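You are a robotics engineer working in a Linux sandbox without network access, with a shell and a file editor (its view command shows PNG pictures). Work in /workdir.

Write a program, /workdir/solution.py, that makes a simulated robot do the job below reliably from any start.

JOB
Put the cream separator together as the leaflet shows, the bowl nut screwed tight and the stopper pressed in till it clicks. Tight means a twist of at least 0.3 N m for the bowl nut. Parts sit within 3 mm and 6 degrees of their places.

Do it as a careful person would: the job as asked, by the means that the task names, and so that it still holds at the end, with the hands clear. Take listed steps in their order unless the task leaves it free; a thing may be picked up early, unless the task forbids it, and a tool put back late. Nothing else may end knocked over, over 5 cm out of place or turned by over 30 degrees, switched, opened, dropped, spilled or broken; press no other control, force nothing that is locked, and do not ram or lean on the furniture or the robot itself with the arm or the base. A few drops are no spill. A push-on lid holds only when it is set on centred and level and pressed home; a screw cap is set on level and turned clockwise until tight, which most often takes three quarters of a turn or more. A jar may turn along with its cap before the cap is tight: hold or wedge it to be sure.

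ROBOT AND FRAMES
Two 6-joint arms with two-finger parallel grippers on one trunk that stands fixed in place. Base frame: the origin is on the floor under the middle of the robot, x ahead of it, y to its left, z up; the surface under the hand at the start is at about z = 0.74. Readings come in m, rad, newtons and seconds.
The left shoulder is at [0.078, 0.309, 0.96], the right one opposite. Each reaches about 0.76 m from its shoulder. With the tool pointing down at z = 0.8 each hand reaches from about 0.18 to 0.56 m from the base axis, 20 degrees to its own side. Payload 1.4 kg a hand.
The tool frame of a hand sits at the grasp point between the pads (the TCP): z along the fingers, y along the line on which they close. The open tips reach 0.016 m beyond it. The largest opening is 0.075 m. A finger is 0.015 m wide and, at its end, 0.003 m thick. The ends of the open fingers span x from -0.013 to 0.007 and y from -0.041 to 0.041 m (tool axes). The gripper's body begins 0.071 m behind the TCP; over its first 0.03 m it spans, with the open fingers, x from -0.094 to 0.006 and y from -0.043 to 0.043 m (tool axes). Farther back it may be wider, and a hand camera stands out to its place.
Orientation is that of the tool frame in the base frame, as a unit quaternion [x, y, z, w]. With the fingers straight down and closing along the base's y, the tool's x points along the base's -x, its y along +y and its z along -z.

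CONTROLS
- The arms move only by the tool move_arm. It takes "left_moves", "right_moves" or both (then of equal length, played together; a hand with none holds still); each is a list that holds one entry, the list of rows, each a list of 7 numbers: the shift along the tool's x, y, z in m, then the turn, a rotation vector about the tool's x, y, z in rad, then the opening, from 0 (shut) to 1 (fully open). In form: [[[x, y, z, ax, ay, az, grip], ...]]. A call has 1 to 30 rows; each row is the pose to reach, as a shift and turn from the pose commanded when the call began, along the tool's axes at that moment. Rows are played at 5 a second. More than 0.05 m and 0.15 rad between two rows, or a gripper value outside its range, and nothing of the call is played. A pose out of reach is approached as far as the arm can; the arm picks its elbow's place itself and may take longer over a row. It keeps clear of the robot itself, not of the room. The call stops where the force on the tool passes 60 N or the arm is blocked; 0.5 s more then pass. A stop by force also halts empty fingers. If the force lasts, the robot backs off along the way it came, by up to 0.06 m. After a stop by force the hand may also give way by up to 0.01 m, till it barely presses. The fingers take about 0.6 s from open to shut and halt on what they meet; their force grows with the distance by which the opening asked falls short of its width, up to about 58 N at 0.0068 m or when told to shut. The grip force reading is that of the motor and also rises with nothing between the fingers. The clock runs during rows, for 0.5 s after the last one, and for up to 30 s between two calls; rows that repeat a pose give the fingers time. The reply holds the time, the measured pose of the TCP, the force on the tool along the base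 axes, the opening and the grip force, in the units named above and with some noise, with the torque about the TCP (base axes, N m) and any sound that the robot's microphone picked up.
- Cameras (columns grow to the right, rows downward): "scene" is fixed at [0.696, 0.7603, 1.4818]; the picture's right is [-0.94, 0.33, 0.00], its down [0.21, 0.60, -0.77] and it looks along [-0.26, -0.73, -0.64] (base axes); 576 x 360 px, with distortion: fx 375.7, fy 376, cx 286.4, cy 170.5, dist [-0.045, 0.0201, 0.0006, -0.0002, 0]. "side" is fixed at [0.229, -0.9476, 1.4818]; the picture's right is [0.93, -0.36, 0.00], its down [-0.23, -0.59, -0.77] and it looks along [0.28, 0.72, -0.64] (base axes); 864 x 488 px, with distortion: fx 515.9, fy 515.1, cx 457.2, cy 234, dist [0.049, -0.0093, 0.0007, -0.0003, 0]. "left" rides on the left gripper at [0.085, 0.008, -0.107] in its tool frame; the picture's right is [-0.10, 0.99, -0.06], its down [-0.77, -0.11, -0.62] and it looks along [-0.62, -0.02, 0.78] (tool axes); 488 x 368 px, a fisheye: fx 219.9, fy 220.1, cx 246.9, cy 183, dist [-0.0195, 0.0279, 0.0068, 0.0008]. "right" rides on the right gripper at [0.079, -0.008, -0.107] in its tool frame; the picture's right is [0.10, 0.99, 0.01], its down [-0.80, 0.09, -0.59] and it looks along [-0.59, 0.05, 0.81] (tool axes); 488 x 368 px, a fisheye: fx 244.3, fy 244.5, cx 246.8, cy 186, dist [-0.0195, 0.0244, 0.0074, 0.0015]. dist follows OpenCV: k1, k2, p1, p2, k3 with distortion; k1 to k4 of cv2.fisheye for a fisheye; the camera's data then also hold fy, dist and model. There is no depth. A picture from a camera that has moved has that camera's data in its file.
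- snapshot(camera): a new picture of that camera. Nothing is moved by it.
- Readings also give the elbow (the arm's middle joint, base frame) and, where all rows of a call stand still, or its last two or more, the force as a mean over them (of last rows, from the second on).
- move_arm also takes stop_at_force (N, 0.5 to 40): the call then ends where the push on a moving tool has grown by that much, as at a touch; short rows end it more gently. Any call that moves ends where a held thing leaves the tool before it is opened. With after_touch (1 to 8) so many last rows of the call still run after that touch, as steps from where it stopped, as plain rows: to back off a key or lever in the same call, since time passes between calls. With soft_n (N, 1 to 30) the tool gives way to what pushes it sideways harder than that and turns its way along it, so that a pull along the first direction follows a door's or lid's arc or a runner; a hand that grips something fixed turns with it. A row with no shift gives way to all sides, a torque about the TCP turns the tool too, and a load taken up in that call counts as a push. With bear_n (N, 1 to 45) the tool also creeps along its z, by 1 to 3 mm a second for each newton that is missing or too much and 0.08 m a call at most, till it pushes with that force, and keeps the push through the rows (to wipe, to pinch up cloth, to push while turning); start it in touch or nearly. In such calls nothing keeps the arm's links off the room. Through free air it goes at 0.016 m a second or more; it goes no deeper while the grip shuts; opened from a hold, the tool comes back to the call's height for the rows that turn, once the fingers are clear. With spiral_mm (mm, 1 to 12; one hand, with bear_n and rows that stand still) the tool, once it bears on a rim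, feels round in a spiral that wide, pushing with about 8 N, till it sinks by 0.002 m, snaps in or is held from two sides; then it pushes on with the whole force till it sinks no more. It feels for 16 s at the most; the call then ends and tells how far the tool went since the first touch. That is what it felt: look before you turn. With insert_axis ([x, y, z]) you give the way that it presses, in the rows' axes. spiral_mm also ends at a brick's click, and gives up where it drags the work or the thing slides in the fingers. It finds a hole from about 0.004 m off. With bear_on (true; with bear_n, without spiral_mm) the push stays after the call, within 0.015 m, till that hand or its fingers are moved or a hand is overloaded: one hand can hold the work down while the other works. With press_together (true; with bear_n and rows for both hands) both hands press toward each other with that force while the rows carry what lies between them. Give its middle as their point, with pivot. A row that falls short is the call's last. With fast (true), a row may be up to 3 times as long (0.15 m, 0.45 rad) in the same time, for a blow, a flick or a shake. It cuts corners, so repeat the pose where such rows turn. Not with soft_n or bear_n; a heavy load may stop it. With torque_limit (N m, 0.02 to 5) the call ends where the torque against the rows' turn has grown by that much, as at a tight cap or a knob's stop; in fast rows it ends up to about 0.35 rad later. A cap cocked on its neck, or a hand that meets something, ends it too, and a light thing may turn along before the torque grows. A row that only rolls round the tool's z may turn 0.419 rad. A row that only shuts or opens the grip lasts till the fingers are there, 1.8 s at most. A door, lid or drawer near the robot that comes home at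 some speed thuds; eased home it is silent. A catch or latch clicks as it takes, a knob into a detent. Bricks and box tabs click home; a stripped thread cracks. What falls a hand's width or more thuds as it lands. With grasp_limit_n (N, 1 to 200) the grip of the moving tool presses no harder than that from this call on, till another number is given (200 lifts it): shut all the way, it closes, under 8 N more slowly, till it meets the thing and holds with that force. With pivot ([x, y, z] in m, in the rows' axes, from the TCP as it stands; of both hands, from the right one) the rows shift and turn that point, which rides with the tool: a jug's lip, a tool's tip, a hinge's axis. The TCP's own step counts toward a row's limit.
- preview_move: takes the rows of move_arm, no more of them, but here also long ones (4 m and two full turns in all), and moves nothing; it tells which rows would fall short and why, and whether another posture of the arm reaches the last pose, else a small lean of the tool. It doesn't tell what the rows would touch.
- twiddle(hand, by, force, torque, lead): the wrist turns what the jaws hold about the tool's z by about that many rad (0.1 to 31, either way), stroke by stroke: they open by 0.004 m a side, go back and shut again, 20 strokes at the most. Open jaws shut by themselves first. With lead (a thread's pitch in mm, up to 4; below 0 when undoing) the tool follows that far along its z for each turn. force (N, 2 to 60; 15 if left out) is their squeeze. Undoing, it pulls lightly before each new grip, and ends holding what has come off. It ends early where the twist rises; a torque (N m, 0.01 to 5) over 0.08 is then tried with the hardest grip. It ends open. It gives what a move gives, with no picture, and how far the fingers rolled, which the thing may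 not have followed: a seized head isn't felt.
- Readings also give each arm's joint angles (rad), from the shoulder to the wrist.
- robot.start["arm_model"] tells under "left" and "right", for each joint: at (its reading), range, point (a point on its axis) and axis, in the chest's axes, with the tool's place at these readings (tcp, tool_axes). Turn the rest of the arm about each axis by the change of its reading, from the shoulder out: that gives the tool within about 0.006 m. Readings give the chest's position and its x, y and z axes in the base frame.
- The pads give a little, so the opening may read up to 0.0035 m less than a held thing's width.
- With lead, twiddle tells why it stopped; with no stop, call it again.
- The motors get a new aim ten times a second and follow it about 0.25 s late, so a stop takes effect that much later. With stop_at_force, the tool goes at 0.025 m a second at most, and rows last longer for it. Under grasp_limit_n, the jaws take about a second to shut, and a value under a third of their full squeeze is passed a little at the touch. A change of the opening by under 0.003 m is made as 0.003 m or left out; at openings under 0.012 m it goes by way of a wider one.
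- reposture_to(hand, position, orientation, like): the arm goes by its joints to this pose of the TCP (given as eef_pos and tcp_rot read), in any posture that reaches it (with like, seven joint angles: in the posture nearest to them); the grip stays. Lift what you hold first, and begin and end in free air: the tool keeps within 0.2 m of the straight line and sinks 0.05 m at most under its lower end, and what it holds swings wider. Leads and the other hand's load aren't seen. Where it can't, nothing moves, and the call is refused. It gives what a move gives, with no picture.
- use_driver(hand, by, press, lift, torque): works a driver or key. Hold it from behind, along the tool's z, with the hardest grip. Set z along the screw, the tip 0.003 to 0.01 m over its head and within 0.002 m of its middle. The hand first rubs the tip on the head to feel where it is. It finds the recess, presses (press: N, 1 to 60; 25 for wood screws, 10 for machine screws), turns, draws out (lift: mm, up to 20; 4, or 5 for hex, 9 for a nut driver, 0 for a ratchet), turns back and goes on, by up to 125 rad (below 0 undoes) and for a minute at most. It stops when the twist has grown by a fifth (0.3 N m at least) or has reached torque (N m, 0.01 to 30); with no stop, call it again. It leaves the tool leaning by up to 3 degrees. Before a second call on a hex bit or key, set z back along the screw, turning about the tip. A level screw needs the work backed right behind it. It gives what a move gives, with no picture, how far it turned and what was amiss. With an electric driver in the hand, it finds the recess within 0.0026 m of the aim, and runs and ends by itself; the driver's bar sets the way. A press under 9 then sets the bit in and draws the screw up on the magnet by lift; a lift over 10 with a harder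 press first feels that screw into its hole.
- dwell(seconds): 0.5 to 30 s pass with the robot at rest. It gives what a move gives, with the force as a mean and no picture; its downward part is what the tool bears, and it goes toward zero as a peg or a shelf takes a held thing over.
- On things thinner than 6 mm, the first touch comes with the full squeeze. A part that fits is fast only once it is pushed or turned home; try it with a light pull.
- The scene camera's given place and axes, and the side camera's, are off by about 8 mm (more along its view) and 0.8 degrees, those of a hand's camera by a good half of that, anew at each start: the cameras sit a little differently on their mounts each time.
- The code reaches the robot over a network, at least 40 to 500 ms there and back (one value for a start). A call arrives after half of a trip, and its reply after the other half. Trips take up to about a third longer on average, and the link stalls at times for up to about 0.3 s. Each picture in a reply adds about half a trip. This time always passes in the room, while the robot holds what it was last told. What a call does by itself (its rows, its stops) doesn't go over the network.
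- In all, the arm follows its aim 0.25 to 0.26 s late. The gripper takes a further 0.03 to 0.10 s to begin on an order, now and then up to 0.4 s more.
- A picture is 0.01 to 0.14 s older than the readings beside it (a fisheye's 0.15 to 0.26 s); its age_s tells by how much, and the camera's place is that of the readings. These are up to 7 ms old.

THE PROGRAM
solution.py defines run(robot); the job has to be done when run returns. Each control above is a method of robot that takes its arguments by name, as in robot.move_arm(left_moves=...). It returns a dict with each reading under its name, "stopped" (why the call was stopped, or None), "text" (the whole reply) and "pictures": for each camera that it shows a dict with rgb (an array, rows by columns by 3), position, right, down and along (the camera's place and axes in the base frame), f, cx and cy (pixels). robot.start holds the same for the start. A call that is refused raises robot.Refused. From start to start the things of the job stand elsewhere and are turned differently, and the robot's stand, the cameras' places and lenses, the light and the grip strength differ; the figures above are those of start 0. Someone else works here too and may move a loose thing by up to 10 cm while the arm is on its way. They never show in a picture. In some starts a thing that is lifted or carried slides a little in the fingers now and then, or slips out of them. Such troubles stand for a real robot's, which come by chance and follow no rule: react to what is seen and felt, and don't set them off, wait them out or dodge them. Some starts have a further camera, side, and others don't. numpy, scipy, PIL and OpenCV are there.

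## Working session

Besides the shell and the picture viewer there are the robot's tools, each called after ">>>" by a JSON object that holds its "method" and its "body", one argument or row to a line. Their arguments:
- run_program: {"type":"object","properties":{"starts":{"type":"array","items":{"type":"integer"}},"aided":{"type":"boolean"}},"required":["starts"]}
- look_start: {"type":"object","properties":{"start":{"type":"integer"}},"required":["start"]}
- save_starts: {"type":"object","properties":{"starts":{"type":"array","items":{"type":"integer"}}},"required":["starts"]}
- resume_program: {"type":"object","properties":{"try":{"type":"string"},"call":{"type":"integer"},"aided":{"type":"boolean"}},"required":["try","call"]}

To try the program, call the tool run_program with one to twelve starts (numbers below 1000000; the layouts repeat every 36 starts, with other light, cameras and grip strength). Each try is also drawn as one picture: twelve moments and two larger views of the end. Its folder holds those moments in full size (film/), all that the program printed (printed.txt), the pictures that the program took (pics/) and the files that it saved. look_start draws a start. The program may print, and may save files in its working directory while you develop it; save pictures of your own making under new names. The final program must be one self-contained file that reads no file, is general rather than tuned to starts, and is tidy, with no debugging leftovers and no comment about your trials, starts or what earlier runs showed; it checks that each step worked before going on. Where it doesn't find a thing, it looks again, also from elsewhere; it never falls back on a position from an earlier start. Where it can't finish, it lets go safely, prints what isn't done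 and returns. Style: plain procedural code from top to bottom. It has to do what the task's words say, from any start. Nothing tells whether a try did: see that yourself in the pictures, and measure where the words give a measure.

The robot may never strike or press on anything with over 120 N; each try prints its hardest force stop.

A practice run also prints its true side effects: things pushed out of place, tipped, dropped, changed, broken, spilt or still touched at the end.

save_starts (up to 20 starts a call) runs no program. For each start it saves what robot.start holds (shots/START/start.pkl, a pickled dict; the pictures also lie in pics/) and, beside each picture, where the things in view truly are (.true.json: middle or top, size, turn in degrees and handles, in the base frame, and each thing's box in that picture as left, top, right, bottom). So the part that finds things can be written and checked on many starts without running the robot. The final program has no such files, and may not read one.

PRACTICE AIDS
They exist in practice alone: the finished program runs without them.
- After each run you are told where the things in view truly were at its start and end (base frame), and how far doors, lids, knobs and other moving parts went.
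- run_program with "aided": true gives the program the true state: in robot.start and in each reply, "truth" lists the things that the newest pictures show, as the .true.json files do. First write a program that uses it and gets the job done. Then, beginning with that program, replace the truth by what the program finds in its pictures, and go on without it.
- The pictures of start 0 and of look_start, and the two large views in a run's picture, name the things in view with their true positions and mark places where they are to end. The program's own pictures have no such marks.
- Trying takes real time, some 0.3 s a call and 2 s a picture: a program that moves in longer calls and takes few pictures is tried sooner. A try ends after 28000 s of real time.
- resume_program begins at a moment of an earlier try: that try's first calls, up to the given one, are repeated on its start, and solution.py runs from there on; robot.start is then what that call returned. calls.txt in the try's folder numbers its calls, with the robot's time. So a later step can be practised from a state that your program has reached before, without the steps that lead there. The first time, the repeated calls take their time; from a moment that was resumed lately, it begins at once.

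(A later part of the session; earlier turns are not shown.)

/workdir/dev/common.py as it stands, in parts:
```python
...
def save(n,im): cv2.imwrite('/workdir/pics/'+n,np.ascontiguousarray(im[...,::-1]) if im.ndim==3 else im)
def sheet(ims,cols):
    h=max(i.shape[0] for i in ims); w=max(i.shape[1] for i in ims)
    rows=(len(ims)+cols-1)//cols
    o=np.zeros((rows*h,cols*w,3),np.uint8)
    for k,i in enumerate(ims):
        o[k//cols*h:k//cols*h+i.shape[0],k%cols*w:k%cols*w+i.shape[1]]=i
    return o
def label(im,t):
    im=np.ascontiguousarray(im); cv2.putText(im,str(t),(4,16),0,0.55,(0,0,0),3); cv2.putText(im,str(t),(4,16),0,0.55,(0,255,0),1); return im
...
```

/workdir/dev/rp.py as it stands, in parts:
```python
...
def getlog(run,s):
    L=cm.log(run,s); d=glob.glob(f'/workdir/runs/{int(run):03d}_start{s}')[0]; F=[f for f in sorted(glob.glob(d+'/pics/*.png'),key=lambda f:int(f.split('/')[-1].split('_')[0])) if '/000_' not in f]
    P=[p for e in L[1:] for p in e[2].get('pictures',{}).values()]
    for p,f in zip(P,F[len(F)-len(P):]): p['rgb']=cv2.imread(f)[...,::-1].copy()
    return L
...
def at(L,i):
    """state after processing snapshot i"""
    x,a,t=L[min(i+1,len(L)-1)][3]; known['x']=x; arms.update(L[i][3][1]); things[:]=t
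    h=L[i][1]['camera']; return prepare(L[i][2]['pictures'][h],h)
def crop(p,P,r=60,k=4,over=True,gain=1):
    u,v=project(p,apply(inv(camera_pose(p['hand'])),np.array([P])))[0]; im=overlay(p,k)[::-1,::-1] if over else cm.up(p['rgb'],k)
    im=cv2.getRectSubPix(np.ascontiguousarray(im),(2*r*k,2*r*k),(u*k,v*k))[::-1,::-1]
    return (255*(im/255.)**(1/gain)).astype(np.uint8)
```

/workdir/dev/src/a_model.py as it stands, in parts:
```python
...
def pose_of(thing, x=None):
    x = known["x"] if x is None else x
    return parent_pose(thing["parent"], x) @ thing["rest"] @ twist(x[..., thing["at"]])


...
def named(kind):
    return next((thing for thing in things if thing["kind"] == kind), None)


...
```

```bash
cd /workdir; grep -vE ' look | settled | down | above | entry |CHECK' runs/016_start3/out.txt | tr -s ' ' | cut -c1-170 | tail -n +14 | awk '!($1>100 && $1<170)' | head -150; grep -vE ' look ' runs/016_start0/out.txt | tr -s ' ' | cut -c1-170 | tail -42 | head -36
```

```text
35 choose spindle [(0.24, 'l', 0, 20, 67), (0.32, 'r', 0, 20, 60)]
37 pick spindle right 0.6177063682795305 [ 2.7 -2. -1.3 4.1 0.3 3.5]
40 shut 0.0179 0.018568017761180673
42 lifted 0.5737767311623636 [ 0. 0.1 0.3 3.1 -4.2 0.1] 0.0179 T(355 -138 777 yaw 57 tilt 1)
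47 other -0.5 1.3 17.2 lean 0.3 turn 59.9 T(423 -3 866 yaw 111 tilt 1) 
50 lowered 0.4 -0.0 9.0 lean 0.1 turn 60.0 F[0.8, 0.0, 1.1] M[-0.01, 0.06, 0.03] 
52 stroke -12 0.4 -0.6 8.3 lean 0.3 turn 48.0 F[1.7, 0.5, 1.0] M[0.03, -0.05, 0.04] 
53 stroke -12 -0.4 -0.8 1.3 lean 0.8 turn 36.2 F[0.8, 1.0, -0.4] M[-0.01, -0.01, 0.01] 
54 lowered 0.4 0.4 0.5 lean 0.4 turn 36.3 F[-0.1, -1.6, 1.6] M[0.0, 0.04, 0.0] 
59 released -0.1 0.1 1.2 lean 0.7 turn 36.2 T(424 -5 850 yaw 87 tilt 0) 
59 choose hood [(0.19, 'l', 0, 35, 22), (0.34, 'r', 0, 20, 30)]
61 pick hood right 0.6150040773934656 [ 0.3 0.5 0.1 0.7 1. -1.6]
64 shut 0.0327 0.03380217394319785
66 lifted 0.6299106935103309 [ 0.4 0.2 0.7 0.9 -9. 1.8] 0.0327 T(381 -219 778 yaw 140 tilt 1)
72 other -0.6 -1.1 27.0 lean 0.5 turn 29.9 T(423 -6 882 yaw 164 tilt 0) 
74 lowered 1.4 0.7 -0.3 lean 0.5 turn 30.1 F[0.7, 1.9, 2.1] M[-0.04, 0.12, 0.03] 
79 released 1.1 0.4 0.3 lean 0.9 turn 29.9 T(424 -5 855 yaw 164 tilt 0) 
79 choose nut [(0.23, 'l', 0, 20, 97), (0.14, 'r', 0, 40, -45)]
82 pick nut left 0.791198865817533 [-3.2 3.2 -2.2 -0.5 -9.9 0.3]
85 shut 0.0293 0.03057934357671297
87 lifted 0.7763611474993429 [ 0. -0.6 -0.2 -24.1 0.7 0.2] 0.0293 T(231 -155 776 yaw 88 tilt 1)
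93 other 0.1 1.0 19.3 lean 0.3 turn 97.7 T(423 -5 930 yaw 180 tilt 2) 
95 lowered 1.5 -0.7 10.0 lean 0.5 turn 97.5 F[2.3, -0.6, 2.7] M[-0.04, -0.06, -0.01] 
97 stroke -120 1.1 -0.4 8.9 lean 0.4 turn -22.4 F[-2.2, 0.3, 0.5] M[-0.04, 0.04, 0.06] 
173 anew 0.2 0.3 1.0 lean 0.1 turn 141.8 
174 shut 0.0289 0.030553820327317863
177 stroke -170 0.8 1.1 -0.5 lean 0.3 turn -28.2 F[-2.7, 1.1, 0.6] M[-0.02, -0.08, 0.02] 
182 anew 0.3 0.3 0.2 lean 0.1 turn 139.6 
183 shut 0.0289 0.030553169119434752
186 stroke -165 1.1 1.4 -1.3 lean 0.5 turn -25.2 F[-4.4, 2.4, 0.8] M[0.0, -0.09, 0.04] 
189 anew 0.3 0.2 -0.7 lean 0.1 turn 142.3 T(423 -5 911 yaw 93 tilt 0) 
190 shut 0.0285 0.030552627606517835
192 stroke -170 0.0 0.3 -0.8 lean 0.7 turn 134.0 F[-2.9, 3.2, -0.3] M[-0.01, 0.0, 0.01] stopped in row 5 (left hand): the torque grew by the amount asked; the commanded p
193 more 0.3 0.2 -0.9 lean 0.6 turn 132.7 F[0.6, -2.0, 0.7] M[0.16, 0.09, 0.2] 
194 more 0.4 0.4 -1.1 lean 0.9 turn 132.3 F[-2.6, 1.3, 0.3] M[0.1, 0.01, 0.44] 
195 more 0.4 0.1 -1.1 lean 0.9 turn 131.3 F[1.1, -3.3, 0.2] M[0.2, 0.08, 0.62] 
196 more 0.0 -0.5 -1.2 lean 1.1 turn 129.8 F[-1.1, -0.1, -0.1] M[0.19, 0.06, 0.64] 
197 more 0.2 -0.5 -1.0 lean 1.4 turn 128.5 F[1.2, -3.8, 2.0] M[0.26, 0.17, 0.69] 
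198 more -0.4 -0.9 -0.9 lean 1.4 turn 127.3 F[-0.4, -1.2, 0.0] M[0.16, 0.11, 0.79] 
199 more -0.3 -1.0 -1.0 lean 1.5 turn 126.0 F[0.6, -2.3, 0.7] M[0.14, 0.13, 0.82] 
200 more 0.1 -0.7 -1.0 lean 1.2 turn 123.7 F[0.9, -2.2, 0.5] M[0.09, 0.12, 0.74] 
205 released -0.4 -0.3 -0.1 lean 0.3 turn 124.0 T(423 -5 911 yaw 80 tilt 0) 
205 choose milk spout [(0.01, 'l', -53.4, 55, -15), (0.1, 'r', 53.4, 25, 0)]
208 pick milk spout right 0.5262763853736255 [ 0.4 0.5 -0.6 -1.1 0.7 4.8]
211 shut 0.0023 0.003373333885503984
213 lifted 0.5526154951804444 [-1. 0.2 1.1 -9.8 15.2 -3.3] 0.0023 T(223 -327 780 yaw -71 tilt 1)
220 other 1.9 0.2 15.5 lean 0.2 turn 0.2 T(422 -2 863 yaw 104 tilt 0) 
224 lowered 0.6 -0.5 1.6 lean 0.3 turn -0.1 F[-1.4, 0.0, 2.5] M[-0.21, 0.03, -0.04] 
229 released 0.6 0.3 2.1 lean 0.3 turn -1.1 T(423 -5 850 yaw 103 tilt 0) 
229 choose cream spout [(0.17, 'l', -53.4, 15, 0), (0.0, 'r', 53.4, 15, 0)]
231 pick cream spout left 0.6572087404246281 [-1.2 -1.8 -0.9 4.2 -4.9 0.1]
236 shut 0.0011 0.0033718966554284954
238 lifted 0.6144081816540252 [ 2.9 1.3 0.5 -4.8 7.9 -30. ] 0.0011 T(529 336 778 yaw 34 tilt 0)
245 other 0.7 0.7 14.6 lean 0.2 turn -1.3 T(423 -6 901 yaw -118 tilt 1) 
248 lowered -0.9 0.1 -0.1 lean 0.1 turn 0.2 F[0.5, -0.9, 1.7] M[0.12, -0.06, 0.0] 
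253 released -1.0 -0.2 0.4 lean 0.3 turn -0.6 T(423 -3 888 yaw -116 tilt 0) 
253 choose float chamber [(0.18, 'l', 53.4, 20, -15), (0.1, 'r', -53.4, 50, -30)]
255 pick float chamber left 0.48998338521709695 [-0.2 -1.2 -1.3 2.2 -4.5 7.9]
258 shut 0.0023 0.003370595735673488
260 lifted 0.441454507833708 [ 1.6 -1. 2. -21.5 10.4 18.6] 0.0023 T(538 121 775 yaw 65 tilt 2)
265 other -0.3 -0.8 14.8 lean 0.3 turn -15.4 T(423 -4 926 yaw 43 tilt 0) 
270 lowered 0.1 -0.4 1.3 lean 0.2 turn -15.1 F[3.7, -2.1, 2.7] M[0.04, 0.06, 0.04] 
275 released 1.1 -0.4 1.5 lean 0.1 turn -15.1 T(424 -4 913 yaw 43 tilt 0) 
275 choose float [(0.21, 'l', 0, 30, 30), (0.13, 'r', 0, 25, -22)]
277 pick float left 0.4585663727432882 [-0.8 1.4 0.3 -2.6 0.4 -5. ]
280 shut 0.0137 0.014743395571090157
282 lifted 0.4909677761496603 [ 1.4 -3.2 -1. 7.8 -5.6 -1.6] 0.0137 T(553 4 774 yaw -130 tilt 1)
289 other -2.3 1.3 12.8 lean 0.9 turn 29.9 T(421 -2 946 yaw -105 tilt 2) 
292 lowered 3.2 -1.1 -1.0 lean 0.9 turn 30.0 F[2.4, -2.2, 3.1] M[0.09, 0.05, -0.01] 
297 released 2.7 -0.7 -0.1 lean 1.1 turn 30.1 T(427 -4 933 yaw -105 tilt 0) 
297 choose hopper [(0.0, 'l', 98.4, 60, -7), (0.26, 'r', 0, 25, 38)]
299 pick hopper right 0.4812469204299099 [ -5.1 0.9 -1.5 -6.1 -15.2 -1.3]
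305 shut 0.0247 0.02378761348596739
307 lifted 0.4673920966189146 [ 0.5 -0.2 1.6 -6.9 -11.6 -0. ] 0.0247 T(552 -260 762 yaw -175 tilt 3)
314 other -0.7 0.3 13.1 lean 0.4 turn 38.0 T(424 -4 966 yaw -142 tilt 0) 
317 lowered 1.3 0.5 1.9 lean 0.5 turn 37.6 F[0.9, 2.1, -1.2] M[-0.06, 0.05, -0.04] 
322 released -0.7 -0.1 0.3 lean 0.4 turn 37.4 T(424 -4 955 yaw -142 tilt 0) 
322 choose stopper [(0.25, 'l', 0, 45, 45), (0.17, 'r', 0, 55, 52)]
324 pick stopper left 0.3730290748214134 [ 2.1 1. -0.1 -1.2 -1.7 3.3]
327 shut 0.0239 0.02484021849421586
329 lifted 0.3341374191860406 [ 0.8 -4.2 -1. -47.7 -12.1 -2.5] 0.0239 T(362 151 804 yaw -96 tilt 0)
335 other -1.9 0.7 22.1 lean 0.1 turn 45.3 T(421 -3 986 yaw -57 tilt 3) 
339 lowered 1.8 -0.6 4.4 lean 0.4 turn 45.1 F[1.6, -1.1, -0.1] M[-0.01, 0.02, -0.05] 
344 released -0.6 -0.3 -1.0 lean 0.5 turn 45.1 T(424 -4 965 yaw -62 tilt 0) 
344 press [(np.float64(0.6863000910928468), 'left', np.float64(0.959931088596881)), (np.float64(0.7013316429236065), 'right', np.float64(0.959931088596881))]
352 press 4 [1.5 2.9 0. ] [1.5, -0.6, 5.3] [-0.04, 0.02, 0.01] []
353 press 8 [ 0.5 1. -2. ] [-0.4, -1.4, 7.1] [0.03, -0.08, -0.01] []
354 press 12 [-1.3 -0.4 -4.2] [-0.8, -0.8, 11.3] [0.07, -0.05, -0.01] []
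355 press 16 [-3.8 -0.8 -6.5] [-0.4, -0.4, 16.6] [0.03, -0.08, -0.05] []
356 press 20 [ -6.8 -6.5 -14.2] [0.5, 0.7, 19.7] [0.07, -0.14, 0.05] []
357 press 24 [ -9.7 -11.1 -16.3] [-1.1, -0.6, 23.3] [0.22, -0.22, 0.03] []
358 press 28 [-86.6 -80.1 -87.6] [0.5, 1.1, 18.7] [0.06, -0.25, -0.04] []
359 press 32 [-90.1 -80.1 -89.7] [1.0, 0.1, 22.4] [0.22, -0.39, 0.0] []
360 press 36 [-91.5 -80.8 -90.5] [0.9, 0.5, 26.8] [0.42, -0.62, 0.04] []
361 Traceback (most recent call last):
 File "solution.py", line 1450, in run
 try: main(Wrap(robot))
 ~~~~^^^^^^^^^^^^^
 File "solution.py", line 1494, in main
 fit(t)
 ~~~^^^
 File "solution.py", line 1432, in fit
 press_home(thing)
 ~~~~~~~~~~^^^^^^^
 File "solution.py", line 1398, in press_home
 reply = play(hand, [arms[hand]["aim"]] * 3, force=force)
 File "solution.py", line 602, in play
 raise Trouble("the %s arm was stopped: %s" % (hand, reply["stopped"]))
<run_path>.Trouble: the right arm was stopped: stopped in row 4 (right hand): the arm was blocked (hand on something outside); the commanded pose is now the measured one

361 real 743.3638164997101 cpu 60.713452707
137 shut 0.0284 0.030014898905309
139 stroke -112 -1.3 0.6 3.7 lean 0.3 turn 57.5 F[-1.5, -2.3, 2.2] M[-0.04, 0.02, 0.05] 
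146 anew 0.4 0.1 4.0 lean 0.1 turn 169.4 
147 shut 0.0284 0.03001452753164535
149 stroke -112 -0.7 0.5 2.7 lean 0.7 turn 57.6 F[-2.6, -1.6, 1.7] M[-0.04, -0.06, 0.04] 
153 anew 0.2 0.3 3.3 lean 0.1 turn 169.5 
154 shut 0.029 0.030013052306761448
156 stroke -112 -0.6 0.2 1.9 lean 0.4 turn 56.9 F[-2.0, -1.9, 1.3] M[0.11, -0.14, 0.04] 
159 anew 0.3 0.4 2.7 lean 0.1 turn 169.6 T(564 -45 905 yaw 30 tilt 0) 
160 shut 0.0287 0.030011330076658595
163 stroke -112 0.0 -0.7 1.3 lean 0.2 turn 57.3 F[-1.7, -2.2, 2.1] M[-0.1, -0.11, 0.02] 
167 anew 0.4 0.1 1.9 lean 0.1 turn 169.5 
168 shut 0.0284 0.030010183026878506
171 stroke -112 -1.6 0.6 0.6 lean 0.1 turn 56.9 F[-1.5, -2.4, 1.2] M[0.1, -0.08, 0.06] 
174 Traceback (most recent call last):
 File "solution.py", line 1450, in run
 try: main(Wrap(robot))
 ~~~~^^^^^^^^^^^^^
 File "solution.py", line 1494, in main
 fit(t)
 ~~~^^^
 File "solution.py", line 1427, in fit
 screw_tight(thing)
 ~~~~~~~~~~~^^^^^^^
 File "solution.py", line 1372, in screw_tight
 grip_anew(nut)
 ~~~~~~~~~^^^^^
 File "solution.py", line 1329, in grip_anew
 settle(hand, upright(pose_of(thing)) @ thing["hold"], 0.0015)
 ~~~~~~^^^^^^^^^^^^^^^^^^^^^^^^^^^^^^^^^^^^^^^^^^^^^^^^^^^^^^^
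 File "solution.py", line 656, in settle
 glide(hand, here @ twist(share * miss), 0.1)
 ~~~~~^^^^^^^^^^^^^^^^^^^^^^^^^^^^^^^^^^^^^^^
 File "solution.py", line 647, in glide
 return sweep(hand, here @ twist(np.linspace(0, 1, 25)[:, None] * untwist(inv(here) @ pose)), speed, **options)
 File "solution.py", line 639, in sweep
```

View /workdir/runs/016_start3/film.png

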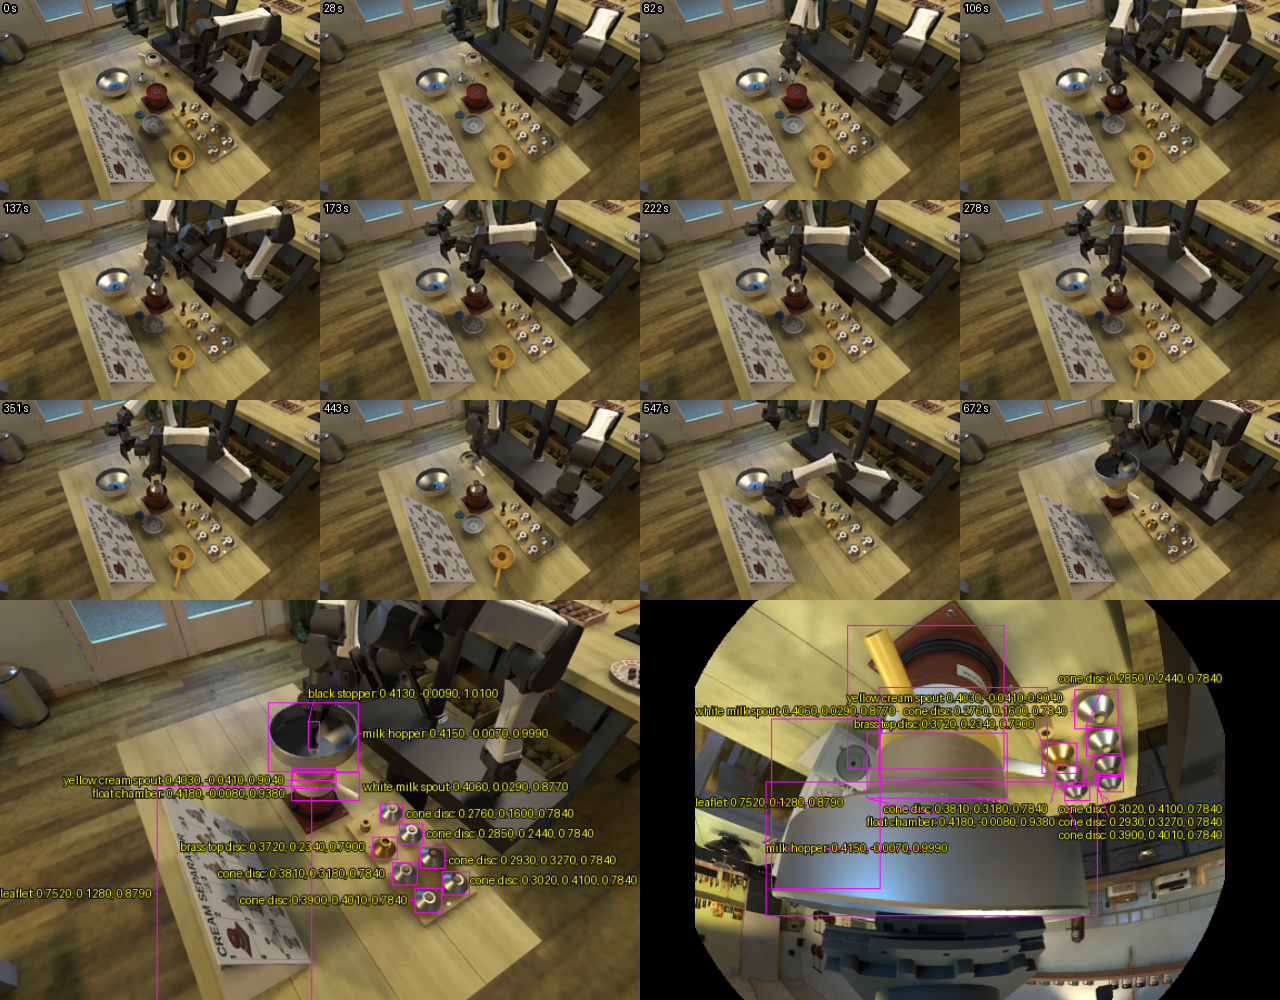

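```bash
cd /workdir/dev; cat > q7.py <<'E'
exec(open('rp.py').read())
L=getlog(16,3); ims=[]
for i in (298,303,321,323,326,331,334,342,343,346,347,348):
    while L[i][0]!='snapshot': i-=1
    p=at(L,i); P=pose_of(named('stopper' if 322<=i<328 else 'hopper'))[:3,3]+[0,0,.035]
    ims+=[cm.label(crop(p,P,40,5,False,1.8),i)]
cm.save('a.png',cm.sheet(ims,4))
print(set(k for e in L for k in e[2]))
print([(i,l) for i,e in enumerate(L[1:]) for l in e[2]['text'].split('\n') if 'ound' in l or 'click' in l or 'thud' in l])
E
python q7.py
```

```text
{'right_eef_pos', "right joints allow a turn about the tool's z of", 'right_contact_force', 'left_joint angles', 'right_joint angles', 'stopped in row 5 (left hand)', 'left_mean force', 'right_mean force', 'left_contact_force', 'right_torque', 'chest position', 'left_grip_width', 'stops so far', "left joints allow a turn about the tool's z of", 'stopped in row 4 (right hand)', 'left_tcp_rot', 'left_finger_force', 'left_elbow', 'right_grip_width', 'right_elbow', 'left_eef_pos', 'stopped', 'arm_model', 'left_torque', 'right_tcp_rot', 'chest axes', 'pictures', 'clock', 'truth', 'right_finger_force', 'taken', 'text'}
[]
```

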